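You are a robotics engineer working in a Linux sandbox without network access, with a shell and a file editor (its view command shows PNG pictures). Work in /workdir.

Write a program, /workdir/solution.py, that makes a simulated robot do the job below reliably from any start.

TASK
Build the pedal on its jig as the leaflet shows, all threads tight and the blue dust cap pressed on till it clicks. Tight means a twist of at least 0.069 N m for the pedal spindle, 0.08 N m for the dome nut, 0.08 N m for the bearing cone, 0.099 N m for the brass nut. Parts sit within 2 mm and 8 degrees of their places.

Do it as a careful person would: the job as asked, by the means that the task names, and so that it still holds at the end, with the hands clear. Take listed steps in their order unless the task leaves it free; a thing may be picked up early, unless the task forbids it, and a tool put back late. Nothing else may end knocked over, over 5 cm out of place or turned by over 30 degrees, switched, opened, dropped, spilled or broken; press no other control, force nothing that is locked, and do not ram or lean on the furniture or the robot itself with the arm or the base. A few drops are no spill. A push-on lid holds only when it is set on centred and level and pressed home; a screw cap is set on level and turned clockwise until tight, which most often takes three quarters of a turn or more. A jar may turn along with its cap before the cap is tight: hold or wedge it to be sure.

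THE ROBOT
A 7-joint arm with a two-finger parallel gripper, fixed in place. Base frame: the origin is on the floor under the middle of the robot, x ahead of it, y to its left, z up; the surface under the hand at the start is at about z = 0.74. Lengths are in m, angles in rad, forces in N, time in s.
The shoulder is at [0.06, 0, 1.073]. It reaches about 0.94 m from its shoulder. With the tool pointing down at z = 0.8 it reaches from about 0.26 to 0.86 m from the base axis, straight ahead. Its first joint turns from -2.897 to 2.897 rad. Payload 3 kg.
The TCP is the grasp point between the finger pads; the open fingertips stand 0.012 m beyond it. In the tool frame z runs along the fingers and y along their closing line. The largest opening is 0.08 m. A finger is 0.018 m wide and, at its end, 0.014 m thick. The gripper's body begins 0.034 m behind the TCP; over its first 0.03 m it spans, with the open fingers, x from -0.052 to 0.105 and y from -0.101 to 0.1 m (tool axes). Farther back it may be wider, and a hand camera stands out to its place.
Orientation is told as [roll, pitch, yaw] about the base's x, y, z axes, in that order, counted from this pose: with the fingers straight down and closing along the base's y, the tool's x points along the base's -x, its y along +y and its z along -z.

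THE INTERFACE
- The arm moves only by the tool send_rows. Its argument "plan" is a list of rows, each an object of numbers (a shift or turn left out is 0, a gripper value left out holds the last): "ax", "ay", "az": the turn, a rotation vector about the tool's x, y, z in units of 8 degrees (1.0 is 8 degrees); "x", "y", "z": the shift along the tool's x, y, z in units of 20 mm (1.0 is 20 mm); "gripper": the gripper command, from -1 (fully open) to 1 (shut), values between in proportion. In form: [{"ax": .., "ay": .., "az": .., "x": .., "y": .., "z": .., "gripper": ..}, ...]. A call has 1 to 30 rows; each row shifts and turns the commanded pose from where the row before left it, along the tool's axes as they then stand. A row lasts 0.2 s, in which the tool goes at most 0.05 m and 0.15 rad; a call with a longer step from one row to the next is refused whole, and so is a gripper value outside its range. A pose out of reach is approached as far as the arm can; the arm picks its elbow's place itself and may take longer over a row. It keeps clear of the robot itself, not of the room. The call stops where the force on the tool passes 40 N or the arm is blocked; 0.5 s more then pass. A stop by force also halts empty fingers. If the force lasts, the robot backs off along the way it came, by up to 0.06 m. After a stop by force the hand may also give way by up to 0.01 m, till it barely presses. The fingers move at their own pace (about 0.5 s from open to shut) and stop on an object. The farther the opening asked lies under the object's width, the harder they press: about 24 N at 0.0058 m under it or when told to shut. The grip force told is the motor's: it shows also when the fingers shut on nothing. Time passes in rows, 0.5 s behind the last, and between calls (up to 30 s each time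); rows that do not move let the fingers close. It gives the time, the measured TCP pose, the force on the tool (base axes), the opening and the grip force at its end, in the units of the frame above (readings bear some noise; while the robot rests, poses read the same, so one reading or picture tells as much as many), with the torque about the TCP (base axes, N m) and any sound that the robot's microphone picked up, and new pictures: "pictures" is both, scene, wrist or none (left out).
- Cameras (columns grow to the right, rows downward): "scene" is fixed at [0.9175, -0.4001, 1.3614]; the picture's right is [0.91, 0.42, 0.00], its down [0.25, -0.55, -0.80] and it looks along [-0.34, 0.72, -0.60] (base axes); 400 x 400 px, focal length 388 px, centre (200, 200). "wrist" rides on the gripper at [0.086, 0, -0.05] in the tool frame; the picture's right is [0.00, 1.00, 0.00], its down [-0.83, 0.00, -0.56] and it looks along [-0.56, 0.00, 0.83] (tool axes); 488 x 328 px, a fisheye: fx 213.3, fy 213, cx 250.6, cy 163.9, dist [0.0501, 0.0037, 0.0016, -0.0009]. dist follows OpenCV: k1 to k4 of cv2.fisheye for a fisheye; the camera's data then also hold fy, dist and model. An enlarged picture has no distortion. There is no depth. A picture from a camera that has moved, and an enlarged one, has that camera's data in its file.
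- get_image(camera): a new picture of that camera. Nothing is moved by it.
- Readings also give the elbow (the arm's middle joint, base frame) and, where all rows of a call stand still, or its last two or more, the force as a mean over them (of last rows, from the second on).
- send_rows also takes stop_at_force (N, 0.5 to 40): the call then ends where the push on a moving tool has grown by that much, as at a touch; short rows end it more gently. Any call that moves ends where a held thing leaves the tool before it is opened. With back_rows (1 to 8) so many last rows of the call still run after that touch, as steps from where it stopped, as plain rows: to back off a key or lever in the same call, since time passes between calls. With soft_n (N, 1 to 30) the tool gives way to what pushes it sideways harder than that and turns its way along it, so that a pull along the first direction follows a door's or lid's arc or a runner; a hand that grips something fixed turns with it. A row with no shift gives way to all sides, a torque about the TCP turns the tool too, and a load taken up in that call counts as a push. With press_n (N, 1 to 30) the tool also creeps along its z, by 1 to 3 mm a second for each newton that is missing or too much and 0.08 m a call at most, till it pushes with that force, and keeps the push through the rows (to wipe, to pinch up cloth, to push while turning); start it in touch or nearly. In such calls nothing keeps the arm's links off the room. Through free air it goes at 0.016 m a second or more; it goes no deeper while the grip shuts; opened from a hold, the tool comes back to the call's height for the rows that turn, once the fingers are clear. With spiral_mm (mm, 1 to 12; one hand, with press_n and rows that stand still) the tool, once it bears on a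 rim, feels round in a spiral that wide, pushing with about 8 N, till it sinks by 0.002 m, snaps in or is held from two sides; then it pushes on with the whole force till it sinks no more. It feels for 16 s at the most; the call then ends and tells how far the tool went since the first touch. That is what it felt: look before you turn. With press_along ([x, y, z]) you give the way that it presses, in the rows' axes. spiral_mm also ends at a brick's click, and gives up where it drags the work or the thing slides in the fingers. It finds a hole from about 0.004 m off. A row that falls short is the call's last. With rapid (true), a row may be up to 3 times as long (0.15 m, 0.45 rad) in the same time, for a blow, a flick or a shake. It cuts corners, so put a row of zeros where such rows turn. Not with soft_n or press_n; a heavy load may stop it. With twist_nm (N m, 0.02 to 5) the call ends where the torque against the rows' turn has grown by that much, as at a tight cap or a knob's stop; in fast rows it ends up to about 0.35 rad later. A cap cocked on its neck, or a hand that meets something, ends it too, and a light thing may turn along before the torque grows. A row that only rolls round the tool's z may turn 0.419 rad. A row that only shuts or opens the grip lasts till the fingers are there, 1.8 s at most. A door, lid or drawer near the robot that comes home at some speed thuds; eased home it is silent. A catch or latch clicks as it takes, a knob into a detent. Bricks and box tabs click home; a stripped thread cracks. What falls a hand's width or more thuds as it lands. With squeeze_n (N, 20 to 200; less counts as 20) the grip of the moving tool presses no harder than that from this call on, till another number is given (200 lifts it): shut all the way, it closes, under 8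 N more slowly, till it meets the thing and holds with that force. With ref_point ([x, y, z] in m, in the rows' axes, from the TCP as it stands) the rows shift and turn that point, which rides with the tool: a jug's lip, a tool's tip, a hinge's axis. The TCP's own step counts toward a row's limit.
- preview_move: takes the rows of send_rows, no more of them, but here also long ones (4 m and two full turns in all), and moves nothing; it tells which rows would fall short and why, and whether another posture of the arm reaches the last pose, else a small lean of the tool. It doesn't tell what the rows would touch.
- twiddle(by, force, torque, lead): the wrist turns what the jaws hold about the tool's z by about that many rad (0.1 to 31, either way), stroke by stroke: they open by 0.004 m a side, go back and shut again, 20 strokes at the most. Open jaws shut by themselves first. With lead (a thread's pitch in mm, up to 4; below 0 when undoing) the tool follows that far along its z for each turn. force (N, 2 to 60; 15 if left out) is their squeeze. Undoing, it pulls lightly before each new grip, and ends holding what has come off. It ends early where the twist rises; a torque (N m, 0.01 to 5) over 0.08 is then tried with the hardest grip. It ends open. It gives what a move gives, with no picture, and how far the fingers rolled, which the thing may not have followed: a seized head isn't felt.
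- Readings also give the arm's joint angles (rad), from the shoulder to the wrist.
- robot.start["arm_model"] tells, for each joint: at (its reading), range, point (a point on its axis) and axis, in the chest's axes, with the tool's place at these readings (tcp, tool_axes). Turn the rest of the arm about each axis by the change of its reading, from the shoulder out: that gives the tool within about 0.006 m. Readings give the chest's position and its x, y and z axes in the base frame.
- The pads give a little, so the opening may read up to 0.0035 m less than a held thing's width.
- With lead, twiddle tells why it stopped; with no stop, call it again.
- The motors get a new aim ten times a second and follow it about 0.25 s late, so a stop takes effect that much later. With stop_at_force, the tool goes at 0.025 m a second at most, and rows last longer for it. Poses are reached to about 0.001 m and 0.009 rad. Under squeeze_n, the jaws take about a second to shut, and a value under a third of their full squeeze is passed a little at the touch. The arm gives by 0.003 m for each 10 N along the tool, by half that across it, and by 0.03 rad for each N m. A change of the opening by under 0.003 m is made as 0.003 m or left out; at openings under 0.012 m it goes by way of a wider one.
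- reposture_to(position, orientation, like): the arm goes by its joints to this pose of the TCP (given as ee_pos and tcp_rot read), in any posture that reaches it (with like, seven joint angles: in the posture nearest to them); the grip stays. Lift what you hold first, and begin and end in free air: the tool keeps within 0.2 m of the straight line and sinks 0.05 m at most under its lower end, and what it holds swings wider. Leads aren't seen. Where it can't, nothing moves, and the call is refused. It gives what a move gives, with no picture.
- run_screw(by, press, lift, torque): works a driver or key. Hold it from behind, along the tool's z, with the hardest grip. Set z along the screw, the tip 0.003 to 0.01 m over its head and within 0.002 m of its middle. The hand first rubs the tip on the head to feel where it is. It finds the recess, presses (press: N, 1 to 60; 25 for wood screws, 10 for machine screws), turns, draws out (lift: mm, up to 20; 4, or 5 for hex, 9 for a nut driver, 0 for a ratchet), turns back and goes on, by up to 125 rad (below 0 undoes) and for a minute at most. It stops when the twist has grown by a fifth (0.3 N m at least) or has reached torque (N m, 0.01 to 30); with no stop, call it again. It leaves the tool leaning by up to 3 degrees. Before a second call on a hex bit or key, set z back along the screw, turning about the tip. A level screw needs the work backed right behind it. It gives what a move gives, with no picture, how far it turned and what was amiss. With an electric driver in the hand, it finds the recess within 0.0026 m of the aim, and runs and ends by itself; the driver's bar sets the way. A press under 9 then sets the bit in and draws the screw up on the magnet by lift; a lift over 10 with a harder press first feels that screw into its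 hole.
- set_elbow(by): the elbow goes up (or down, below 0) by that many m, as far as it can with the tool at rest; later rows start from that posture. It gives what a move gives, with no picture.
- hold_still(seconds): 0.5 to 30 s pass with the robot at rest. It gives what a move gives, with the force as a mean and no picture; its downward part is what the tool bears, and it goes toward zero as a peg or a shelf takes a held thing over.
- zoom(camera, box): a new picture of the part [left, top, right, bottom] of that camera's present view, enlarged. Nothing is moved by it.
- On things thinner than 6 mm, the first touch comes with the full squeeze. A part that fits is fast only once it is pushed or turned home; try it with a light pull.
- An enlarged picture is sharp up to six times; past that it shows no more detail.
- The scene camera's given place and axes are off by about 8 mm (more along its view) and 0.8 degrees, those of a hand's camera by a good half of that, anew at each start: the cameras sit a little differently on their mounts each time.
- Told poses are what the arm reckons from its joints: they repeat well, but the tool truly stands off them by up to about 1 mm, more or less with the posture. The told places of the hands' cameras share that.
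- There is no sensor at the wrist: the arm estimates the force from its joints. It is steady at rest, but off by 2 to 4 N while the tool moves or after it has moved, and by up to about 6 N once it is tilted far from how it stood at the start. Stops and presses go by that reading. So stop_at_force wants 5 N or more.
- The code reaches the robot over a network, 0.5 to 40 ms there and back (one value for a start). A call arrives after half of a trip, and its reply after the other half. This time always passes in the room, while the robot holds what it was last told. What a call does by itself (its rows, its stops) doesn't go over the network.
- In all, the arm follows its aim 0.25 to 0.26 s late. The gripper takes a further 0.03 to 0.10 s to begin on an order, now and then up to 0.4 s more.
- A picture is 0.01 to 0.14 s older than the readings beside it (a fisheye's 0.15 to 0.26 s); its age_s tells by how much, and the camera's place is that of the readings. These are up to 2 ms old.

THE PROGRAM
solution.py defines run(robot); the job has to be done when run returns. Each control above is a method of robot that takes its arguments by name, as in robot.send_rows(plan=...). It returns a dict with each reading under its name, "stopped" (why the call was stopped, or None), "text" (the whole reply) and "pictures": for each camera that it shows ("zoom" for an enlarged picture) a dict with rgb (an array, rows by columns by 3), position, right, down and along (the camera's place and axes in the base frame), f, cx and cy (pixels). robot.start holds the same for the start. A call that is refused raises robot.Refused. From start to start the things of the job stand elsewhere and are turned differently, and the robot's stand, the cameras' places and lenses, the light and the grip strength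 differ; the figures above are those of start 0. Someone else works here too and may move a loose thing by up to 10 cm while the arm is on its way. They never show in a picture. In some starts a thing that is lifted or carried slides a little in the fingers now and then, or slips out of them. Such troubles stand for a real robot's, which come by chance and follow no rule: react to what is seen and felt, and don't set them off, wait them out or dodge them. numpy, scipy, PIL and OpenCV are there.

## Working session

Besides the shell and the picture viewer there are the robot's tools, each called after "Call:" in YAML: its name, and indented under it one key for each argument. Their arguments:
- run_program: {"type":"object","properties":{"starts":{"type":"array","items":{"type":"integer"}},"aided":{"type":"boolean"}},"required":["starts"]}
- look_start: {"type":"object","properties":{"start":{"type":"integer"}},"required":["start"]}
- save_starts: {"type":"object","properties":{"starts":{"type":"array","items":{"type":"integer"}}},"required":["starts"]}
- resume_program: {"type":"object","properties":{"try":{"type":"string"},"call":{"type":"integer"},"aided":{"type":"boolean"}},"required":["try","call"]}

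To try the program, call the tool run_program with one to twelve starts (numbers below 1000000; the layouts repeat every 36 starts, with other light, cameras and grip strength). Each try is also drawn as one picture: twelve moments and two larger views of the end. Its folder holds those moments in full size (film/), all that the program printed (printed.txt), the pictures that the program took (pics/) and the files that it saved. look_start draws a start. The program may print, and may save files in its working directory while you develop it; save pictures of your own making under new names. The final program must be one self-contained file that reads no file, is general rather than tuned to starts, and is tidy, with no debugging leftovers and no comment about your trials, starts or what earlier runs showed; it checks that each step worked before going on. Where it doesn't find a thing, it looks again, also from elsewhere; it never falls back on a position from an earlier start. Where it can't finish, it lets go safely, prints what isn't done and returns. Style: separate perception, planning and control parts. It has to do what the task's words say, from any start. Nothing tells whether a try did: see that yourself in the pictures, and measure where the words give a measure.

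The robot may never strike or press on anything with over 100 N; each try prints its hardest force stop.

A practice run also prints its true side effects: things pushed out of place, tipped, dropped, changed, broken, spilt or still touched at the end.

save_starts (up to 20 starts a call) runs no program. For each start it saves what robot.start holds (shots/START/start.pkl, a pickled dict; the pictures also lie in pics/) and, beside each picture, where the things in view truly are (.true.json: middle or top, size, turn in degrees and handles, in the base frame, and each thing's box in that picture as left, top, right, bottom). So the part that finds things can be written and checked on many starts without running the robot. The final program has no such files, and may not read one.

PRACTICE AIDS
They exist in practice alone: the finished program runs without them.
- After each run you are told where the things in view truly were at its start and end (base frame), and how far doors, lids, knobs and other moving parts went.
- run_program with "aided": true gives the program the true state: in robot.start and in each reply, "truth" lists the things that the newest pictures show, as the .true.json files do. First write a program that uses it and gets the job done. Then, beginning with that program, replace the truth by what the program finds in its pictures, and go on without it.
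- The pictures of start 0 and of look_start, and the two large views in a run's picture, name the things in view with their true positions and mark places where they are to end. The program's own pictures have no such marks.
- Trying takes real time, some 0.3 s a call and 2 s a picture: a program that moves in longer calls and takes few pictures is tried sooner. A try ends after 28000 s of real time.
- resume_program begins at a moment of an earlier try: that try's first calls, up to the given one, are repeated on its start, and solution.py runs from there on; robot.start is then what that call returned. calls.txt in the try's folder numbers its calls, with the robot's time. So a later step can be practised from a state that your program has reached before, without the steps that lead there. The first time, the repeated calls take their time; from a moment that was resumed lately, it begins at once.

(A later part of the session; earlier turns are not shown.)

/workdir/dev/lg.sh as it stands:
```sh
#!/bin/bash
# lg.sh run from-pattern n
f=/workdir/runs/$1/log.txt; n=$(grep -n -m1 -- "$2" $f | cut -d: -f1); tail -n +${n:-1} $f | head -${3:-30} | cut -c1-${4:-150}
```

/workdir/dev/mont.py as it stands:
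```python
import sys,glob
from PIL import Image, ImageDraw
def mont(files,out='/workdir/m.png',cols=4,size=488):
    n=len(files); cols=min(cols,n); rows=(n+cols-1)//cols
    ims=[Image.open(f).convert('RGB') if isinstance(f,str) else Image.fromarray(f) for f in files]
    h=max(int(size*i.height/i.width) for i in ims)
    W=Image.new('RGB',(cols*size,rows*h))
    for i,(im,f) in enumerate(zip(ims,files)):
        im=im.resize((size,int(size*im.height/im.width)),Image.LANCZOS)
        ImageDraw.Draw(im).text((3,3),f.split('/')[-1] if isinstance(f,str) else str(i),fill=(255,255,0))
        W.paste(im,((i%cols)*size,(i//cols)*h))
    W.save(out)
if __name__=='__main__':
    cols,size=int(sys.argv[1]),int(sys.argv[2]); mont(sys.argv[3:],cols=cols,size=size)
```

```bash
cd /workdir
for r in 89 38 48 50 54 55 36 37 39 41; do echo "--- $r: $(grep END runs/028_start$r/log.txt)"; grep -E "TROUBLE|REFUSED" runs/028_start$r/log.txt | cut -c1-110 | awk '{k=$3" "$4" "$5" "$6" "$7" "$8; if(k!=p) print; p=k}' | head -9; done
```

```text
--- 89: 1468 936 END real 2167 cpu 114 rss 269
1263 760 TROUBLE there is no room to turn the brass nut o79.8 F0.1
1286 779 TROUBLE the brass nut slipped out of the jaws o0.0 F24.4
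--- 38: 1450 959 END real 2085 cpu 133 rss 269
 126  90 TROUBLE the block has moved o39.0 F0.0
1050 621 TROUBLE the dome nut is not in its seat o80.0 F0.1
1101 662 TROUBLE the dome nut did not go on o80.0 F0.0
1230 753 TROUBLE the dome nut is not in its seat o80.0 F0.0
1332 824 TROUBLE there is no way to take the dome nut o80.0 F0.0
--- 48:  763 583 END real 968 cpu 75 rss 269
 645 442 TROUBLE the reflector does not go onto its place o15.3 F18.4
 679 467 TROUBLE there is no way to take the reflector o79.7 F0.0
--- 50: 1254 808 END real 1648 cpu 99 rss 300
 187 139 TROUBLE the dome nut slipped out of the jaws o0.0 F33.1
 724 463 TROUBLE the reflector has moved o25.6 F0.0
1050 678 TROUBLE the jaws missed the dome nut o16.0 F0.0
--- 54: 1388 827 END real 2253 cpu 80 rss 283
--- 55:  673 479 END real 863 cpu 54 rss 268
 670 478 TROUBLE the reflector does not go onto its place o15.5 F17.5
 670 478 TROUBLE there is no place to put the reflector down o15.5 F17.5
--- 36: 1727 1032 END real 2801 cpu 137 rss 286
  69  76 TROUBLE the camera could not be calibrated o79.5 F0.0
1498 893 TROUBLE stopped in row 3: the force on the tool passed its limit at 40 N (the readings are from after
1553 917 TROUBLE the cap is not where it was o79.9 F0.0
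--- 37:  983 623 END real 1468 cpu 66 rss 237
 872 525 TROUBLE the dome nut is not in its seat o79.5 F0.1
 923 579 TROUBLE the dome nut slipped out of the jaws o0.0 F21.4
 961 607 TROUBLE the arm fell short o10.4 F29.2
 964 608 TROUBLE stopped in row 8: the force on the tool passed its limit at 60 N (the readings are from after
 966 609 TROUBLE the dome nut slipped out of the jaws o0.0 F21.3
 975 617 TROUBLE the arm fell short o17.8 F1.1
 980 621 TROUBLE stopped in row 1: the force on the tool passed its limit at 51 N (the readings are from after
--- 39:  647 459 END real 673 cpu 77 rss 298
 320 169 REFUSED reposture_to it found no way there; nothing moved
 356 194 TROUBLE the seal slipped out of the jaws o23.3 F0.8
 551 385 TROUBLE the seal is not where it was o79.7 F0.0
 608 437 TROUBLE the jaws missed the seal o38.0 F0.0
--- 41:  112  99 END real 165 cpu 21 rss 275
 104  90 REFUSED reposture_to it found no way there; nothing moved
```

```bash
cd /workdir && dev/lg.sh 028_start54 'STEP 13' 75 140
```

```text
 994 616 == STEP 13 cone real 1446 cpu 60
 998 619  look #89 cone s0.97 flat (118.1 -33.4 20.2 y56.2 t0.1) moved 0.9 0.3s
 998 619  plan fitting cone c2.0 w15 pad[0 8] pick f26 l0 o25 > f-124 l0 z149 o25 0.7s
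1005 622  conf #90 s0.96 alone 0.89/206 flat (118.3 -33.5 20.4 y116.2 t0.1) d [-0.2 -0.2  0.1]
1007 624  align 2 [-0.  -0.2 -0.4] 0.1deg
1012 628  took o14.3/15.0 F43 off [ 0.1  0.  -0.7]
1021 633  hold #91 s0.97 d [-0.13  0.07  0.23] [-0.3 -0.2  0.4] o14.3
1021 633  seat #92 s0.90 (-0.1 -0.1 163.3 y-0.0 t0.0) was (-0.0 0.0 163.3 y0.0 t0.0)
1023 635  align 2 [ 0.  -0.4 -0.5] 0.3deg
1029 637  release (-0.4 0.3 146.3 y-144.7 t0.2)
1041 645  line #93 cone s0.94 (-0.0 0.0 146.7 y35.5 t0.1) exp 149.2 1.0s
1046 648  line #94 cone s0.94 (-0.0 -0.0 146.8 y35.5 t0.1) exp 149.2 1.5s
1051 651  align 2 [-0.4 -0.2 -0.8] 0.2deg
1087 663  line #95 cone s0.87 (0.0 0.1 143.8 y-25.7 t0.1) exp 143.8 0.6s
1096 665   * twiddle z160.4 F [-0.2, -0.1, 1.0] o24.7 fingers rolled: 1.92 | strokes: 2
1106 667   * twiddle z160.3 F [0.3, 0.1, 0.8] o24.7 fingers rolled: 1.92 | strokes: 2
1121 669   * twiddle z160.3 F [0.4, 0.2, 1.6] o25.7 fingers rolled: 0.035 | strokes: 2 | stopped: the twist at the wrist rose to the torque 
1131 676  line #96 cone s0.93 (-0.1 0.0 142.8 y24.8 t0.1) exp 142.6 1.1s
1131 676 == STEP 14 washer real 1742 cpu 69
1136 679  look #97 washer s0.82 flat (176.0 -37.7 22.1 y-12.5 t0.0) moved 0.7 0.2s
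1136 679  plan fitting washer c1.0 w18 pad[0 4] pick f60 l0 o28 > f-180 l0 z154 o28 0.4s
1141 682  conf #98 s0.85 alone 0.75/121 flat (176.0 -37.7 22.1 y150.0 t0.0) d [ 0.1 -0.1  0. ]
1146 687  align 5 [-0.4 -0.2  1.3] 0.4deg
1151 691  took o16.8/18.0 F17 off [-0.4  0.  -0.8]
1157 695  hold #99 s0.97 d [-0.   -0.    0.07] [ 0.1  0.2 -0. ] o16.8
1157 695  seat #100 s0.95 (0.2 0.1 163.3 y0.0 t0.0) was (-0.0 0.0 163.3 y0.0 t0.0)
1162 700  align 5 [-0.1 -0.4  1.3] 0.4deg
1164 701  release (0.8 -0.2 155.1 y-90.2 t0.2)
1173 709  line #101 washer s0.89 (0.3 -0.2 154.5 y0.0 t0.0) exp 154.5 0.2s
1173 709 == STEP 15 brass nut real 1795 cpu 70
1177 712  look #102 brass nut s0.89 flat (234.0 -41.4 20.3 y56.1 t0.0) moved 0.9 0.2s
1177 712  plan fitting brass nut c1.7 w13 pad[0 8] pick f146 l0 o23 > f-124 l0 z162 o23 0.3s
1184 718  conf #103 s0.94 alone 0.84/117 flat (234.0 -41.5 20.3 y-123.9 t0.0) d [-0.1 -0.   0.1]
1188 723  align 5 [ 0.4 -0.8  0.3] 0.5deg
1193 727  took o12.1/13.0 F43 off [-0.7  0.   0.7]
1199 731  hold #104 s0.99 d [-0.09  0.02 -0.4 ] [-0.  -0.3  0.1] o12.1
1199 731  seat #105 s0.95 (-0.1 -0.1 163.3 y-0.0 t0.0) was (-0.0 0.0 163.3 y0.0 t0.0)
1201 733  align 2 [0.2 0.4 0.7] 0.1deg
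1202 734   * send_rows z175.6 F [0.4, 1.4, 1.8] o12.1 stopped in row 5: the force on the tool changed by as much as was asked; the commanded
1206 735  release (-0.3 0.0 162.1 y-144.9 t0.3)
1214 743  line #106 brass nut s0.94 (-0.0 0.1 162.0 y35.2 t0.2) exp 162.1 0.7s
1219 746  align 2 [-0.4  0.4  0.8] 0.2deg
1253 758  line #107 brass nut s0.85 (-0.0 0.1 159.0 y33.9 t0.2) exp 159.0 0.4s
1274 766  line #108 brass nut s0.84 (-0.0 0.1 157.4 y-24.7 t0.3) exp 157.4 0.4s
1282 768   * twiddle z169.2 F [1.9, -0.9, 1.0] o22.6 fingers rolled: 1.92 | strokes: 2
1294 770   * twiddle z170.1 F [1.3, 0.4, 1.1] o21.9 fingers rolled: 1.92 | strokes: 2
1310 772   * twiddle z170.1 F [0.8, -0.5, 1.2] o23.5 fingers rolled: 0.384 | strokes: 2 | stopped: the twist at the wrist rose to the torque
1317 779  line #109 brass nut s0.94 (-0.1 0.0 156.7 y51.9 t0.2) exp 156.4 0.8s
1317 779 == STEP 16 cap real 2156 cpu 76
1322 782  look #110 cap s0.93 flat (142.7 -190.0 0.1 y89.9 t0.1) moved 2.0 0.3s
1322 782  plan fitting cap c0.9 w31 pad[0 4] pick f90 l0 o41 > f-180 l0 z140 o41 0.4s
1328 785  conf #111 s0.93 alone 0.86/170 flat (142.8 -190.0 -0.0 y179.9 t0.1) d [-0.  -0.1 -0.2]
1330 787  align 2 [ 0.4 -0.2  0.4] 0.3deg
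1336 791  took o30.8/31.0 F17 off [0.6 0.  0.6]
1342 795  hold #112 s0.92 d [-0.37 -0.02  0.13] [ 0.1 -0.3  0. ] o30.8
1342 795  seat #113 s0.00 (-0.0 0.0 163.3 y0.0 t0.0) was (-0.0 0.0 163.3 y0.0 t0.0)
1346 799  align 4 [-0.2  0.   0.6] 0.4deg
1349 800  release (0.0 -0.1 142.8 y-90.1 t0.5)
1357 808  line #114 cap s0.67 (-0.4 1.0 140.5 y-0.0 t0.1) exp 142.8 0.4s
1361 811  line #115 cap s0.70 (-0.5 0.9 140.5 y0.0 t0.1) exp 142.8 0.8s
1365 814  align 2 [-0.1 -0.1 -0.1] 0.1deg
1371 815   * send_rows z180.8 F [0.2, 0.9, 4.3] o0.0 heard: snap | stopped in row 23: the force on the tool changed by as much as was asked;
1385 825  line #116 cap s0.86 (-0.2 0.5 139.4 y-0.0 t0.1) exp 139.5 0.5s
1388 827 END real 2253 cpu 80 rss 283
```

View /workdir/runs/028_start54/film.png

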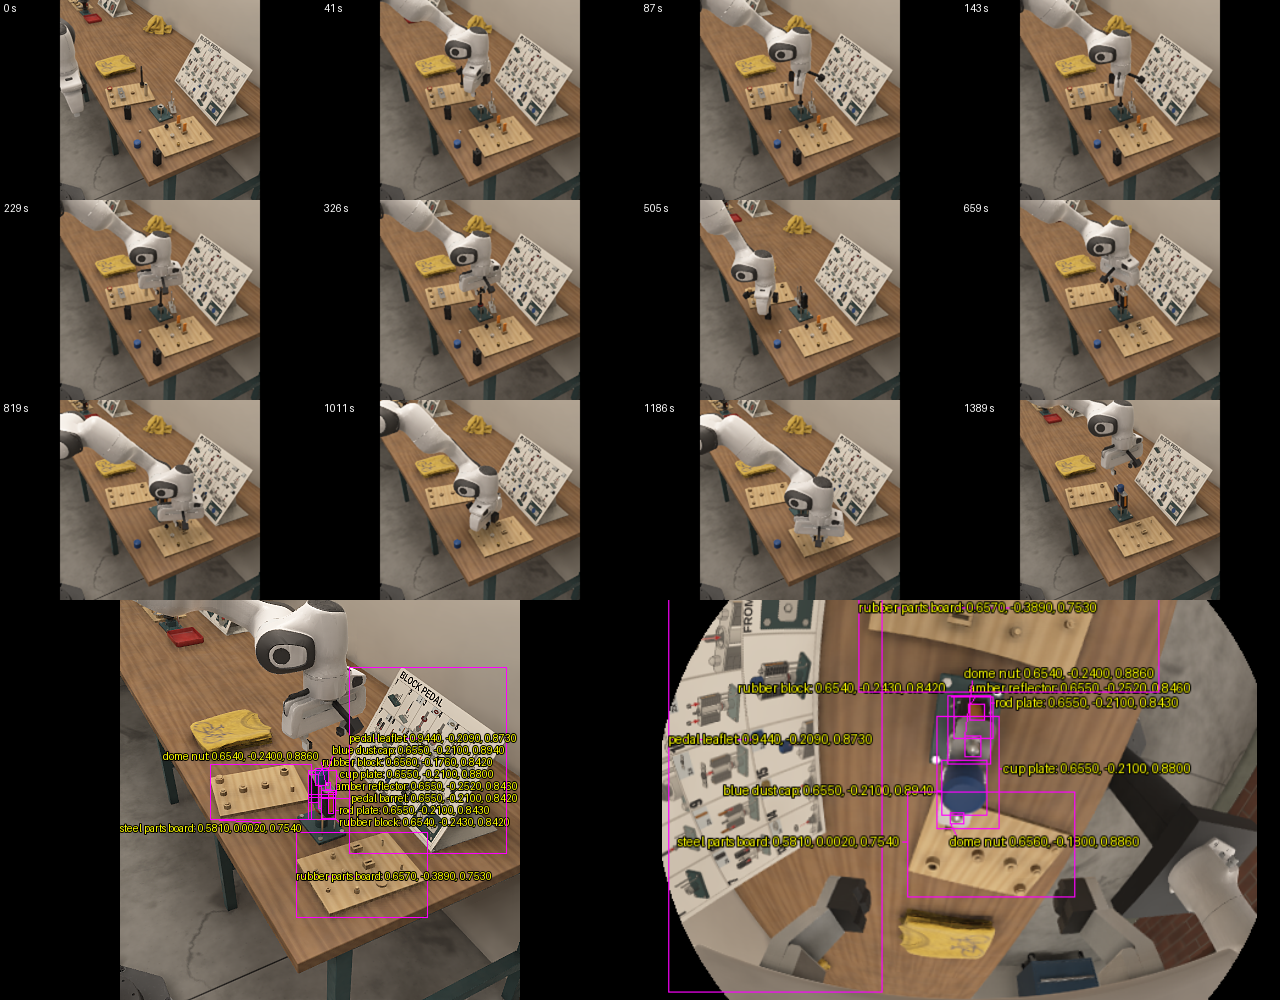

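```bash
cd /workdir && dev/lg.sh 028_start36 'STEP 16' 50 200; echo; dev/lg.sh 028_start36 'cal' 6 150
```

```text
1538 908 == STEP 16 cap real 2554 cpu 103
1542 911  look #116 cap s0.13 flat (57.7 36.6 15.2 y-95.9 t89.8) moved 16.6 0.3s
1547 914  look #117 cap s0.03 flat (72.6 54.9 -0.4 y45.3 t0.1) moved 1.8 0.6s
1553 917  look #118 cap s0.07 flat (69.2 36.4 15.2 y-96.4 t89.6) moved 5.8 0.7s
1553 917 TROUBLE the cap is not where it was o79.9 F0.0
1555 918 == STEP 16 cap real 2570 cpu 105
1562 924  line #119 cap s0.10 (-0.1 -0.0 138.6 y0.1 t0.1) exp 139.5 0.4s
1566 927  line #120 cap s0.11 (-0.1 0.0 138.8 y-0.2 t0.1) exp 139.5 0.6s
1577 950 survey #121 1.2s cap (81.9 152.0 -0.8 y45.0 t1.8)
1592 956  look #122 cap s0.92 flat (81.8 150.2 0.3 y45.0 t0.1) moved 1.7 0.2s
1592 956  plan fitting cap NONE 5.6s
1600 959  look #123 cap s0.91 flat (81.4 150.1 0.3 y44.9 t0.1) moved 0.4 0.2s
1600 959  plan transfer cap c7.7 w31 pad[-5  8] pick f-45 l-50 o41 > f-174 l-50 z0 o41 13.7s
1626 964  conf #124 s0.89 alone 0.84/168 flat (81.5 150.1 0.0 y45.0 t0.1) d [ 0.1 -0.1 -0.2]
1630 968  align 4 [-0.3  0.3  0.4] 0.3deg
1635 972  took o30.0/31.0 F18 off [-0.6  0.  -0.2]
1647 978  hold #125 s0.95 d [-0.51 -0.02  0.45] [ 0.  -0.1  0. ] o30.0
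1650 979  release (0.2 -139.9 0.7 y-85.0 t0.2)
1659 984  look #126 cap s0.91 flat (-0.8 -138.7 -0.3 y-84.9 t0.1) moved 1.7 0.2s
1661 987  look #127 cap s0.92 flat (-0.9 -138.8 -0.2 y45.0 t0.1) moved 0.1 0.2s
1661 987  plan fitting cap c0.9 w31 pad[0 4] pick f104 l0 o41 > f-180 l0 z140 o41 0.6s
1670 993  conf #128 s0.95 alone 0.85/167 flat (-0.9 -138.5 -0.3 y-164.9 t0.1) d [ 0.2  0.2 -0.1]
1674 997  align 4 [-0.3 -0.3  0.1] 0.3deg
1680 1001  took o30.3/31.0 F18 off [0.1 0.  0.1]
1685 1005  hold #129 s0.92 d [-0.22  0.01 -0.07] [-0.2 -0.2 -0. ] o30.3
1685 1005  seat #130 s0.00 (-0.1 -0.1 163.3 y0.0 t0.0) was (-0.1 -0.1 163.3 y0.0 t0.0)
1687 1007  align 2 [-0.  -0.4  0.5] 0.2deg
1690 1008  release (-0.0 0.0 140.8 y-90.2 t0.1)
1699 1016  line #131 cap s0.79 (-0.1 -0.1 140.5 y-0.0 t0.0) exp 140.8 0.5s
1704 1019  align 2 [ 0.3 -0.3 -0.3] 0.2deg
1709 1020   * send_rows z180.3 F [0.1, 0.1, 3.0] o0.0 heard: snap | stopped in row 23: the force on the tool changed by as much as was asked; the commanded pose now lies on the r
1724 1030  line #132 cap s0.87 (-0.2 -0.1 139.5 y0.1 t0.2) exp 139.5 0.5s
1727 1032 END real 2801 cpu 137 rss 286

  43  56 cal 6 s0.48 [646.69 279.46 739.99] yaw 6.0 tilt 0.0 [ 1.1 -4.5  5.7 -1.  -3.7 -4.3 -0.2  0.1 -0.1  0.8  0.5]
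  69  76 cal 12 s0.47 [646.71 279.49 740.05] yaw 6.1 tilt 0.0 [ 1.1 -4.5  5.7 -0.8 -4.1 -4.3 -0.3  0.2 -0.2  0.7  0.5]
  69  76 TROUBLE the camera could not be calibrated o79.5 F0.0
 114 133 cal 6 s0.79 [647.22 279.6  740.29] yaw -45.0 tilt 0.0 [ 1.3 -4.6  5.7 -2.1 -5.  -3.6 -0.3  0.2 -0.9 -0.3  0.1]
 114 133 survey #1 7.3s rod plate (26.0 -76.5 0.0 y146.1 t0.2); cap (74.1 54.4 -1.0 y45.0 t1.4); block (22.8 25.4 9.0 y149.0 t0.2); block (215.9 -100.
 114 133 awkward ['block']
```

```bash
cd /workdir && dev/lg.sh 028_start36 'STEP 15' 34 190; echo; dev/lg.sh 028_start89 'STEP 15' 40 170
```

```text
1387 832 == STEP 15 brass nut real 2146 cpu 98
1392 835  look #108 brass nut s0.89 flat (268.2 -53.3 20.1 y-0.0 t0.0) moved 0.5 0.2s
1392 835  plan fitting brass nut c2.0 w13 pad[0 8] pick f149 l0 o23 > f-124 l0 z162 o23 0.2s
1397 838  conf #109 s0.90 alone 0.81/115 flat (268.1 -53.2 20.0 y-120.0 t0.1) d [ 0.1  0.1 -0. ]
1401 843  align 5 [ 0.1 -0.9  0.6] 0.2deg
1406 847  took o11.8/13.0 F45 off [-0.7  0.   0.6]
1413 853  hold #110 s0.99 d [-0.24 -0.03 -0.27] [ 0.  -0.3  0.1] o11.8
1413 853  seat #111 s0.93 (0.1 -0.0 163.3 y0.0 t0.0) was (-0.1 -0.1 163.3 y0.0 t0.0)
1415 855  align 2 [-0.4 -0.4  0.3] 0.2deg
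1420 857  release (0.0 0.3 162.0 y-145.1 t0.3)
1428 865  line #112 brass nut s0.91 (-0.1 -0.1 162.0 y-24.7 t0.2) exp 162.1 0.7s
1434 870  align 4 [-0.  -0.2  0.9] 0.2deg
1468 882  line #113 brass nut s0.88 (-0.2 -0.1 159.1 y34.5 t0.1) exp 159.0 0.4s
1488 890  line #114 brass nut s0.83 (-0.1 -0.1 157.3 y34.0 t0.1) exp 157.4 0.4s
1497 892   * twiddle z168.8 F [-0.4, 0.1, 0.9] o21.8 fingers rolled: 1.92 | strokes: 2
1498 893   * send_rows z169.1 F [0.1, 0.1, 0.0] o17.0 stopped in row 3: the force on the tool passed its limit at 40 N (the readings are from after the stop); the c
1498 893 TROUBLE stopped in row 3: the force on the tool passed its limit at 40 N (the readings are from after the stop); the commanded pose is now the measured one o17.0 F0.1
1499 894 == STEP 15 brass nut real 2453 cpu 101
1504 897  align 2 [ 0.3 -0.2  0.2] 0.4deg
1515 899   * twiddle z169.6 F [0.3, 0.1, -0.4] o21.1 fingers rolled: 1.92 | strokes: 2
1530 901   * twiddle z169.3 F [0.9, 0.1, -0.6] o23.7 fingers rolled: 0.384 | strokes: 2 | stopped: the twist at the wrist rose to the torque asked for
1538 908  line #115 brass nut s0.85 (-0.1 0.0 156.5 y3.7 t0.1) exp 156.4 0.8s
1538 908 == STEP 16 cap real 2554 cpu 103
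1542 911  look #116 cap s0.13 flat (57.7 36.6 15.2 y-95.9 t89.8) moved 16.6 0.3s
1547 914  look #117 cap s0.03 flat (72.6 54.9 -0.4 y45.3 t0.1) moved 1.8 0.6s
1553 917  look #118 cap s0.07 flat (69.2 36.4 15.2 y-96.4 t89.6) moved 5.8 0.7s
1553 917 TROUBLE the cap is not where it was o79.9 F0.0
1555 918 == STEP 16 cap real 2570 cpu 105
1562 924  line #119 cap s0.10 (-0.1 -0.0 138.6 y0.1 t0.1) exp 139.5 0.4s
1566 927  line #120 cap s0.11 (-0.1 0.0 138.8 y-0.2 t0.1) exp 139.5 0.6s
1577 950 survey #121 1.2s cap (81.9 152.0 -0.8 y45.0 t1.8)
1592 956  look #122 cap s0.92 flat (81.8 150.2 0.3 y45.0 t0.1) moved 1.7 0.2s
1592 956  plan fitting cap NONE 5.6s
1600 959  look #123 cap s0.91 flat (81.4 150.1 0.3 y44.9 t0.1) moved 0.4 0.2s

1223 730 == STEP 15 brass nut real 1884 cpu 90
1228 733  look #101 brass nut s0.91 flat (247.9 -60.2 20.1 y59.9 t0.1) moved 0.7 0.2s
1228 733  plan fitting brass nut c2.1 w13 pad[0 8] pick f89 l0 o23 > f-125 l0 z162 o23 0.2s
1231 736  conf #102 s0.95 alone 0.82/115 flat (247.8 -60.1 20.0 y179.9 t0.1) d [-0.1  0.1 -0.1]
1235 740  align 4 [-0.1 -0.5  1.2] 0.2deg
1241 744  took o12.2/13.0 F31 off [-0.5  0.   0.3]
1248 748  hold #103 s0.99 d [-0.08 -0.03  0.03] [-0.1 -0.2  0. ] o12.2
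1248 748  seat #104 s0.93 (-0.0 0.1 163.3 y0.0 t0.0) was (0.1 -0.1 163.3 y0.0 t0.0)
1250 750  align 2 [0.5 0.2 1.2] 0.3deg
1255 752  release (0.1 -0.1 162.0 y-144.7 t0.4)
1263 760  line #105 brass nut s0.91 (-0.1 -0.1 161.9 y35.3 t0.2) exp 162.1 0.7s
1263 760 TROUBLE there is no room to turn the brass nut o79.8 F0.1
1265 761 == STEP 15 brass nut real 1942 cpu 92
1267 764  look #106 brass nut s0.80 FREE (-0.4 0.0 161.7 y35.2 t0.1) moved 0.4 0.2s
1270 767  look #107 brass nut s0.85 FREE (-0.1 0.1 162.0 y35.3 t0.2) moved 0.2 0.3s
1270 767  plan fitting brass nut c0.9 w13 pad[0 8] pick f125 l0 o23 > f-125 l0 z162 o23 0.2s
1276 770  conf #108 s0.88 alone 0.49/115 FREE (-0.1 0.0 161.9 y-144.7 t0.1) d [-0.  0. -0.]
1281 775  align 5 [-0.5 -0.2 -0.6] 0.2deg
1286 779   * send_rows z194.9 F [1.6, -1.6, 2.1] o0.0 stopped in row 3: the held thing left the tool; the commanded pose is now the measured one
1286 779 TROUBLE the brass nut slipped out of the jaws o0.0 F24.4
1287 780 == STEP 15 brass nut real 1966 cpu 93
1293 786  line #109 brass nut s0.84 (-0.2 -0.2 161.8 y35.2 t0.2) exp 156.4 0.7s
1297 789  line #110 brass nut s0.89 (-0.1 -0.2 161.9 y35.2 t0.1) exp 156.4 1.1s
1300 792  look #111 brass nut s0.81 FREE (-0.1 -0.0 162.0 y35.3 t0.1) moved 0.2 0.2s
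1304 795  look #112 brass nut s0.87 FREE (-0.2 -0.1 161.8 y35.2 t0.1) moved 0.1 0.2s
1304 795  plan fitting brass nut c0.9 w13 pad[0 8] pick f125 l0 o23 > f-125 l0 z162 o23 0.2s
1308 798  conf #113 s0.90 alone 0.49/115 FREE (-0.2 -0.0 161.8 y-144.8 t0.1) d [ 0.  0. -0.]
1310 800  align 2 [-0.1 -0.2  0.3] 0.3deg
1315 804   * send_rows z195.3 F [-0.1, 1.3, 0.7] o0.0 stopped in row 3: the held thing left the tool; the commanded pose is now the measured one
1315 804 TROUBLE the brass nut slipped out of the jaws o0.0 F22.3
1316 805 == STEP 15 brass nut real 2001 cpu 97
1322 811  line #114 brass nut s0.86 (-0.3 0.1 161.6 y35.3 t0.2) exp 156.4 0.8s
1326 814  line #115 brass nut s0.82 (-0.0 -0.1 161.8 y35.3 t0.2) exp 156.4 1.1s
1330 817  look #116 brass nut s0.82 FREE (0.0 0.1 162.3 y35.4 t0.1) moved 0.5 0.2s
1333 820  look #117 brass nut s0.78 FREE (-0.0 0.0 162.0 y35.3 t0.1) moved 0.2 0.3s
1333 820  plan fitting brass nut c0.9 w13 pad[0 8] pick f125 l0 o23 > f-125 l0 z162 o23 0.2s
1337 823  conf #118 s0.82 alone 0.48/115 FREE (-0.1 0.0 161.9 y-144.7 t0.1) d [-0.1  0.1 -0.1]
1339 825  align 2 [ 0.3  0.3 -0.2] 0.1deg
1344 829   * send_rows z194.5 F [0.9, 0.0, 0.8] o0.0 stopped in row 3: the held thing left the tool; the commanded pose is now the measured one
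1344 829 TROUBLE the brass nut slipped out of the jaws o0.0 F24.5
```

```bash
cd /workdir && dev/lg.sh 028_start38 'STEP 10' 200 165 | grep -v "align\|conf #\| hold #\|seat #" | head -70
```

```text
 887 548 == STEP 10 dome nut real 1030 cpu 68
 891 551  look #83 dome nut s0.83 flat (-46.9 -116.4 0.6 y51.0 t0.2) moved 2.1 0.3s
 891 551  plan fitting dome nut c0.7 w11 pad[0 8] pick f81 l0 o21 > f-125 l0 z145 o21 0.1s
 904 562  took o10.2/11.0 F31 off [-0.1  0.   0.2]
 920 572  release (31.8 2.4 144.7 y-144.4 t0.3)
 928 580  line #87 dome nut s0.72 (30.2 0.2 145.2 y30.3 t0.3) exp 145.2 0.8s
 973 597  line #88 dome nut s0.33 (30.2 0.3 141.8 y34.4 t0.0) exp 142.2 0.4s
 990 604  line #89 dome nut s0.32 (30.8 0.3 140.8 y32.4 t0.3) exp 140.5 0.5s
 995 608  line #90 dome nut s0.47 (30.3 -0.4 140.3 y34.0 t0.3) exp 140.5 0.4s
1012 610   * twiddle z155.4 F [-1.3, 1.7, 1.6] o18.2 fingers rolled: 1.92 | strokes: 3
1023 612   * twiddle z155.4 F [-2.1, 2.6, 0.8] o19.8 fingers rolled: 1.92 | strokes: 2
1042 614   * twiddle z157.0 F [-0.9, 1.2, 1.1] o19.5 fingers rolled: 1.239 | strokes: 2 | stopped: the twist at the wrist rose to the torque asked for
1050 621  line #91 dome nut s0.75 (29.6 -0.9 139.2 y32.1 t0.5) exp 139.3 0.8s
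1050 621 TROUBLE the dome nut is not in its seat o80.0 F0.1
1052 622 == STEP 10 dome nut real 1448 cpu 73
1055 625  look #92 dome nut s0.74 FREE (29.9 -0.6 139.8 y32.2 t0.3) moved 0.7 0.2s
1059 628  look #93 dome nut s0.74 FREE (30.0 -0.6 139.7 y32.2 t0.2) moved 0.7 0.3s
1059 628  plan fitting dome nut c2.7 w11 pad[-5  8] pick f-177 l0 o17 > f-124 l0 z145 o21 0.3s
1072 640  took o10.2/11.0 F32 off [-0.3  0.   1. ]
1086 651  release (35.8 -1.8 143.8 y-144.7 t0.6)
1096 659  line #97 dome nut s0.73 (29.6 0.6 139.6 y55.3 t0.2) exp 145.2 0.8s
1101 662  line #98 dome nut s0.72 (29.7 0.6 139.6 y55.3 t0.2) exp 145.2 1.2s
1101 662 TROUBLE the dome nut did not go on o80.0 F0.0
1103 663 == STEP 10 dome nut real 1538 cpu 78
1105 666  look #99 dome nut s0.63 FREE (30.0 0.5 139.7 y55.6 t1.8) moved 0.1 0.2s
1109 669  look #100 dome nut s0.69 FREE (29.4 0.6 139.6 y55.3 t0.3) moved 0.3 0.3s
1109 669  plan fitting dome nut c2.7 w11 pad[-5  8] pick f145 l0 o17 > f-124 l0 z145 o21 0.3s
1120 678  took o10.2/11.0 F31 off [-0.3  0.   0.1]
1132 686  release (30.7 4.2 145.5 y-144.8 t0.6)
1141 694  line #104 dome nut s0.64 (30.9 -0.7 139.7 y30.5 t0.6) exp 145.2 0.9s
1146 697  line #105 dome nut s0.65 (31.0 -0.7 139.8 y30.4 t0.7) exp 145.2 1.3s
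1146 697 TROUBLE the dome nut did not go on o80.0 F0.0
1148 698 == STEP 10 dome nut real 1627 cpu 83
1150 701  look #106 dome nut s0.60 FREE (27.9 1.3 137.3 y28.2 t4.8) moved 4.1 0.2s
1153 704  look #107 dome nut s0.68 FREE (30.9 -1.0 139.8 y30.6 t0.3) moved 0.3 0.3s
1153 704  plan fitting dome nut c5.1 w11 pad[-5  8] pick f120 l-10 o15 > f-125 l-10 z145 o21 0.3s
1172 719  took o10.2/11.0 F31 off [-0.2  0.  -0.3]
1184 729   * send_rows z160.6 F [-2.0, 1.8, -1.0] o10.2 stopped in row 5: the force on the tool changed by as much as was asked; the commanded pose now lies on the r
1188 730  release (31.0 1.5 145.4 y-144.9 t0.6)
1197 738  line #111 dome nut s0.68 (30.0 -0.3 139.7 y36.7 t0.2) exp 145.2 0.9s
1202 741  line #112 dome nut s0.69 (30.0 -0.3 139.7 y36.8 t0.3) exp 145.2 1.3s
1223 746   * twiddle z156.8 F [-1.6, 2.2, 0.0] o18.2 fingers rolled: 1.117 | strokes: 3 | stopped: the twist at the wrist rose to the torque asked for
1230 753  line #113 dome nut s0.67 (30.7 -1.1 139.9 y21.5 t0.2) exp 139.3 0.9s
1230 753 TROUBLE the dome nut is not in its seat o80.0 F0.0
1231 754 == STEP 10 dome nut real 1782 cpu 89
1234 757  look #114 dome nut s0.66 FREE (30.9 -1.1 139.8 y21.3 t0.6) moved 0.3 0.2s
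1237 760  look #115 dome nut s0.72 FREE (30.8 -1.0 139.8 y21.2 t0.3) moved 0.2 0.3s
1237 760  plan fitting dome nut c2.7 w11 pad[-5  8] pick f171 l0 o17 > f-125 l0 z145 o21 0.3s
1247 769  took o10.2/11.0 F31 off [0.1 0.  0.2]
1261 780  release (25.2 2.3 143.2 y-145.2 t0.3)
1269 788  line #119 dome nut s0.62 (29.9 -1.4 140.1 y40.6 t0.5) exp 145.2 0.9s
1274 791  line #120 dome nut s0.69 (29.9 -1.3 140.0 y40.5 t0.4) exp 145.2 1.4s
1301 799   * twiddle z156.1 F [-2.1, 3.3, 0.8] o19.5 fingers rolled: 1.466 | strokes: 2 | stopped: the twist at the wrist rose to the torque asked for
1308 806  line #121 dome nut s0.71 (30.0 -1.0 139.6 y25.8 t1.1) exp 139.3 0.9s
1308 806 == STEP 11 dome nut real 1925 cpu 95
1312 809  look #122 dome nut s0.80 flat (26.9 0.7 11.3 y103.7 t0.1) moved 1.1 0.5s
1312 809  plan fitting dome nut NONE 0.1s
1320 812  look #123 dome nut s0.86 flat (28.0 1.3 11.2 y44.7 t0.3) moved 1.3 0.3s
1320 812  plan transfer dome nut NONE 0.2s
1320 812  plan fitting dome nut NONE 0.2s
1323 815  look #124 dome nut s0.85 flat (28.1 0.7 11.2 y44.2 t0.3) moved 0.6 0.3s
1323 815  plan fitting dome nut NONE 0.1s
1326 818  look #125 dome nut s0.89 flat (28.0 0.7 11.1 y104.2 t0.3) moved 0.1 0.3s
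1326 818  plan transfer dome nut NONE 0.2s
1326 818  plan fitting dome nut NONE 0.2s
1329 821  look #126 dome nut s0.86 flat (28.2 1.4 11.4 y104.5 t0.2) moved 0.8 0.2s
1329 821  plan fitting dome nut NONE 0.2s
1332 824  look #127 dome nut s0.85 flat (28.0 1.1 11.2 y104.7 t0.2) moved 0.4 0.2s
1332 824  plan transfer dome nut NONE 0.2s
1332 824  plan fitting dome nut NONE 0.2s
```

```bash
cd /workdir && dev/lg.sh 028_start38 'survey' 34 330 | grep -v "align" | cut -c1-330; dev/lg.sh 028_start38 'STEP 9' 30 165 | grep "seat #\|release\|line\|hold"
```

```text
  44  56 survey #1 8.5s rod plate (-324.7 32.6 0.0 y71.5 t0.3); cap (298.2 -118.8 7.9 y44.9 t1.6); block (62.6 -176.6 68.9 y-24.1 t179.8); block (3.1 85.9 -1.2 y-122.5 t0.3); dome nut (-47.7 -115.4 -0.7 y52.4 t3.8); dome nut (25.9 2.5 8.4 y104.5 t6.4)
  44  56 awkward ['block', 'dome nut']
  61  59  look #2 block s0.81 flat (63.4 -176.9 69.2 y-27.1 t179.9) moved 1.0 0.6s
  61  59  plan transfer block c20.9 w25 pad[0 8] pick f152 l-55 o35 > f68 l30 z24 o35 4.9s
  75  63  conf #3 s0.72 alone 0.53/100 flat (63.2 -176.7 69.2 y-26.7 t179.9) d [-0.   0.3 -0. ]
  85  69  took o24.0/25.4 F31 off [-0.4  0.  -0.1]
  91  72  hold #4 s0.38 d [1.48 0.12 4.99] [ 0.  14.4  0.3] o24.0
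  98  77  hold #5 s0.50 d [0.03 0.01 0.58] [-0.4  0.7  0.6] o24.0
 100  78  release (44.2 -172.2 36.1 y-85.3 t105.3)
 107  83  look #6 block s0.30 flat (25.1 -67.0 12.9 y9.3 t90.0) moved 39.3 0.6s
 111  86  look #7 block s0.32 flat (16.5 -77.8 11.8 y22.7 t90.0) moved 31.8 1.1s
 111  86  plan transfer block c7.4 w29 pad[0 8] pick f-67 l-40 o39 > f98 l50 z0 o39 1.4s
 126  90 TROUBLE the block has moved o39.0 F0.0
 126  90  conf #8 s0.28 alone 0.08/136 flat (16.5 -77.9 12.0 y22.9 t90.0) d [ 0.1 -0.1  0.2]
 127  91 awkward ['block', 'dome nut']
 135  94  look #9 block s0.82 flat (28.0 -53.0 16.3 y-22.6 t89.9) moved 21.2 0.5s
 135  94  plan transfer block c5.9 w25 pad[0 4] pick f-81 l-40 o35 > f98 l50 z0 o35 0.5s
 146  98  conf #10 s0.54 alone 0.64/132 flat (28.5 -53.8 15.5 y-158.5 t90.0) d [-0.3 -0.9 -0.8]
 156 106  took o25.0/25.4 F32 off [0.8 0.  0.1]
 166 113  hold #11 s0.81 d [ 0.74  0.07 -0.34] [ 0.1  2.5 -0.3] o25.0
 169 114  release (41.9 -147.4 1.4 y98.6 t2.9)
 175 119  look #12 block s0.81 flat (40.8 -144.7 -0.7 y99.4 t0.1) moved 1.4 0.5s
 179 122  look #13 dome nut s0.89 flat (27.4 1.1 10.5 y104.3 t0.2) moved 2.6 0.3s
 179 122  plan transfer dome nut NONE 0.5s
 179 122  plan transfer dome nut NONE 0.2s
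 179 122  plan transfer dome nut NONE 0.2s
 179 122  plan transfer dome nut NONE 0.2s
 179 122 awkward ['dome nut']
 185 125  look #14 dome nut s0.86 flat (27.7 1.0 10.6 y104.3 t0.2) moved 0.3 0.3s
 185 125  plan transfer dome nut NONE 0.2s
 185 125  plan transfer dome nut NONE 0.2s
 185 125  plan transfer dome nut NONE 0.2s
 871 535  hold #80 s0.82 d [-0.2  -0.03  0.14] [ 0.3 -0.1  0.2] o33.0
 871 535  seat #81 s0.00 (-0.4 -0.1 163.3 y0.3 t0.0) was (-0.4 -0.1 163.3 y0.3 t0.0)
 878 540  release (-0.3 -0.2 137.5 y-179.5 t0.1)
 887 548  line #82 cup plate s0.76 (-0.4 -0.2 137.0 y0.4 t0.0) exp 137.0 0.5s
 911 566  hold #85 s0.88 d [-0.44 -0.03  0.56] [-0.1  0.3  0. ] o10.2
 911 566  seat #86 s0.61 (31.1 2.5 146.1 y0.3 t0.0) was (29.6 0.1 146.1 y0.3 t0.0)
 920 572  release (31.8 2.4 144.7 y-144.4 t0.3)
 928 580  line #87 dome nut s0.72 (30.2 0.2 145.2 y30.3 t0.3) exp 145.2 0.8s
 973 597  line #88 dome nut s0.33 (30.2 0.3 141.8 y34.4 t0.0) exp 142.2 0.4s
 990 604  line #89 dome nut s0.32 (30.8 0.3 140.8 y32.4 t0.3) exp 140.5 0.5s
 995 608  line #90 dome nut s0.47 (30.3 -0.4 140.3 y34.0 t0.3) exp 140.5 0.4s
1050 621  line #91 dome nut s0.75 (29.6 -0.9 139.2 y32.1 t0.5) exp 139.3 0.8s
```

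```bash
cd /workdir
dev/lg.sh 028_start48 'STEP 7' 50 135 | grep -v "align"; dev/lg.sh 028_start55 'STEP 8' 24 135 | grep -v "align"
```

```text
 583 376 == STEP 7 reflector real 703 cpu 56
 587 379  look #50 reflector s0.72 flat (131.4 0.9 10.3 y179.8 t0.1) moved 1.4 0.2s
 587 379  plan fitting reflector c1.3 w16 pad[0 4] pick f179 l0 o26 > f178 l0 z128 o26 0.6s
 597 383  conf #51 s0.70 alone 0.66/87 flat (132.3 0.1 10.1 y179.1 t0.2) d [ 0.2 -1.2 -0.3]
 606 391  took o15.5/15.6 F18 off [ 0.2  0.  -0.2]
 609 395  hold #52 s0.89 d [ 0.58 -0.09 -0.12] [-0.3  0.3 -0.3] o15.5
 609 395  seat #53 s0.71 (42.5 -1.2 137.0 y-1.6 t0.0) was (44.7 -1.3 137.0 y-1.7 t0.0)
 617 405  hold #54 s0.61 d [0.13 0.12 0.4 ] [1.3 0.1 0.6] o15.5
 617 405  seat #55 s0.72 (41.1 -0.5 137.0 y2.4 t0.0) was (42.5 -1.2 137.0 y-1.6 t0.0)
 622 411  hold #56 s0.94 d [ 0.01 -0.12  2.16] [-1.4 13.7  0. ] o15.5
 622 411  seat #57 s0.70 (41.6 -0.3 137.0 y1.1 t0.0) was (41.1 -0.5 137.0 y2.4 t0.0)
 625 416  hold #58 s0.90 d [ 1.99 -0.05 -2.12] [-0.  -4.5 -0.3] o15.5
 625 416  seat #59 s0.70 (41.1 -0.4 137.0 y1.4 t0.0) was (41.1 -0.5 137.0 y2.4 t0.0)
 631 422  hold #60 s0.92 d [-0.9  -0.03  1.24] [ 0.1  2.5 -0.1] o15.3
 631 422  seat #61 s0.75 (42.3 -1.2 137.0 y-1.6 t0.0) was (41.1 -0.4 137.0 y1.4 t0.0)
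 633 426  hold #62 s0.90 d [-0.04 -0.04  0.75] [-0.1 -0.6 -0.1] o15.3
 633 426  seat #63 s0.76 (42.3 -1.3 137.0 y-1.7 t0.0) was (42.3 -1.2 137.0 y-1.6 t0.0)
 640 434  hold #64 s0.67 d [-6.72  0.11 -6.04] [-0.2 14.6 -0. ] o15.3
 640 434  seat #65 s0.67 (42.5 -1.1 137.0 y-1.3 t0.0) was (42.3 -1.3 137.0 y-1.7 t0.0)
 642 438  hold #66 s0.89 d [ 2.17  0.09 10.75] [-0.1  5.1 -0.1] o15.3
 642 438  seat #67 s0.80 (43.6 -1.3 137.0 y-1.4 t0.0) was (42.5 -1.1 137.0 y-1.3 t0.0)
 645 442  hold #68 s0.96 d [ 4.59 -0.02 -2.22] [-0.1 -8.9  0.2] o15.3
 645 442  seat #69 s0.76 (42.1 -1.3 137.0 y-1.7 t0.0) was (43.6 -1.3 137.0 y-1.4 t0.0)
 645 442 TROUBLE the reflector does not go onto its place o15.3 F18.4
 659 446  hold #70 s0.96 d [0.41 0.01 0.15] [ 0.2 -0.9  0.1] o15.3
 661 447  release (1.3 -112.7 2.2 y-92.0 t71.3)
 663 449 == STEP 7 reflector real 850 cpu 63
 669 452  look #71 reflector s0.76 flat (2.4 -112.0 1.0 y-30.4 t90.2) moved 1.7 0.2s
 669 452  plan fitting reflector NONE 0.0s
 669 452  plan fitting reflector NONE 0.0s
 671 455  look #72 reflector s0.77 flat (2.3 -112.0 0.9 y-29.9 t90.2) moved 0.2 0.2s
 671 455  plan transfer reflector NONE 0.0s
 671 455  plan fitting reflector NONE 0.0s
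 673 458  look #73 reflector s0.76 flat (2.3 -112.0 1.0 y-26.3 t90.2) moved 0.1 0.2s
 673 458  plan fitting reflector NONE 0.0s
 673 458  plan fitting reflector NONE 0.0s
 675 461  look #74 reflector s0.76 flat (2.3 -112.0 0.9 y-27.2 t90.2) moved 0.0 0.2s
 675 461  plan transfer reflector NONE 0.0s
 675 461  plan fitting reflector NONE 0.0s
 677 464  look #75 reflector s0.75 flat (2.3 -112.0 1.0 y-27.8 t90.2) moved 0.0 0.2s
 677 464  plan fitting reflector NONE 0.0s
 677 464  plan fitting reflector NONE 0.0s
 679 467  look #76 reflector s0.76 flat (2.2 -112.0 1.0 y-28.1 t90.2) moved 0.0 0.2s
 679 467  plan transfer reflector NONE 0.0s
 679 467  plan fitting reflector NONE 0.0s
 679 467 TROUBLE there is no way to take the reflector o79.7 F0.0
 610 409 == STEP 8 reflector real 743 cpu 48
 613 412  look #66 reflector s0.66 flat (205.9 -10.6 7.5 y-12.5 t0.1) moved 5.4 0.2s
 613 412  plan fitting reflector c1.4 w16 pad[0 4] pick f167 l0 o26 > f-178 l0 z128 o26 0.5s
 620 415  conf #67 s0.63 alone 0.44/85 flat (204.7 -10.3 8.1 y167.6 t0.2) d [-0.6  1.1  0.6]
 629 423  took o15.5/15.6 F17 off [0.7 0.  0.6]
 634 427  hold #68 s0.78 d [-5.87 -0.11 -1.21] [ 0.8  1.2 -0.3] o15.5
 634 427  seat #69 s0.83 (-44.3 -1.1 137.0 y-178.3 t0.0) was (-44.1 -1.4 137.0 y-178.8 t0.0)
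 636 431  hold #70 s0.81 d [-0.23 -0.02  0.19] [-0.   0.4  0.2] o15.5
 636 431  seat #71 s0.81 (-44.4 -1.5 137.0 y-178.3 t0.0) was (-44.3 -1.1 137.0 y-178.3 t0.0)
 644 441  hold #72 s0.84 d [ 1.37 -0.06  0.88] [-1.  -8.7 -0.5] o15.5
 644 441  seat #73 s0.83 (-44.3 -1.2 137.0 y-178.4 t0.0) was (-44.4 -1.5 137.0 y-178.3 t0.0)
 647 445  hold #74 s0.77 d [ 0.06 -0.02  0.08] [-0.   0.3 -0. ] o15.5
 647 445  seat #75 s0.80 (-44.0 -1.1 137.0 y-178.4 t0.0) was (-44.3 -1.2 137.0 y-178.4 t0.0)
 654 454  hold #76 s0.82 d [-1.23 -0.15  0.19] [-1.2 -3.1 -0.5] o15.5
 654 454  seat #77 s0.68 (-47.4 -1.3 137.0 y-177.5 t0.0) was (-44.0 -1.1 137.0 y-178.4 t0.0)
 657 459  hold #78 s0.76 d [-0.01 -0.01  0.36] [ 0.9 -3.  -1.1] o15.5
 657 459  seat #79 s0.85 (-43.8 -0.4 137.0 y-179.1 t0.0) was (-44.0 -1.1 137.0 y-178.4 t0.0)
 659 463  hold #80 s0.78 d [ 0.59 -0.03 -0.21] [ 0.1 -0.8 -0.4] o15.5
 659 463  seat #81 s0.88 (-44.0 -0.4 137.0 y-179.1 t0.0) was (-43.8 -0.4 137.0 y-179.1 t0.0)
 664 469  hold #82 s0.69 d [-0.66 -0.15  0.29] [-1.  -5.4  0.2] o15.5
```

```bash
cd /workdir && a=runs/028_start48; b=runs/028_start55; python3 dev/mont.py 2 760 $a/o052* $a/o054* $a/o056* $a/o064* $b/o072* $b/o076*; grep align $a/log.txt | tail -4
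```

```text
 600 387  align 4 [-0.1  0.3 -0.6] 0.2deg
 613 399  align 4 [ 0.2  0.6 -0. ] 0.1deg
 619 407  align 2 [-0.2 -0.5  0.3] 0.4deg
 635 428  align 2 [-0.5 -0.3 -0. ] 0.1deg
```

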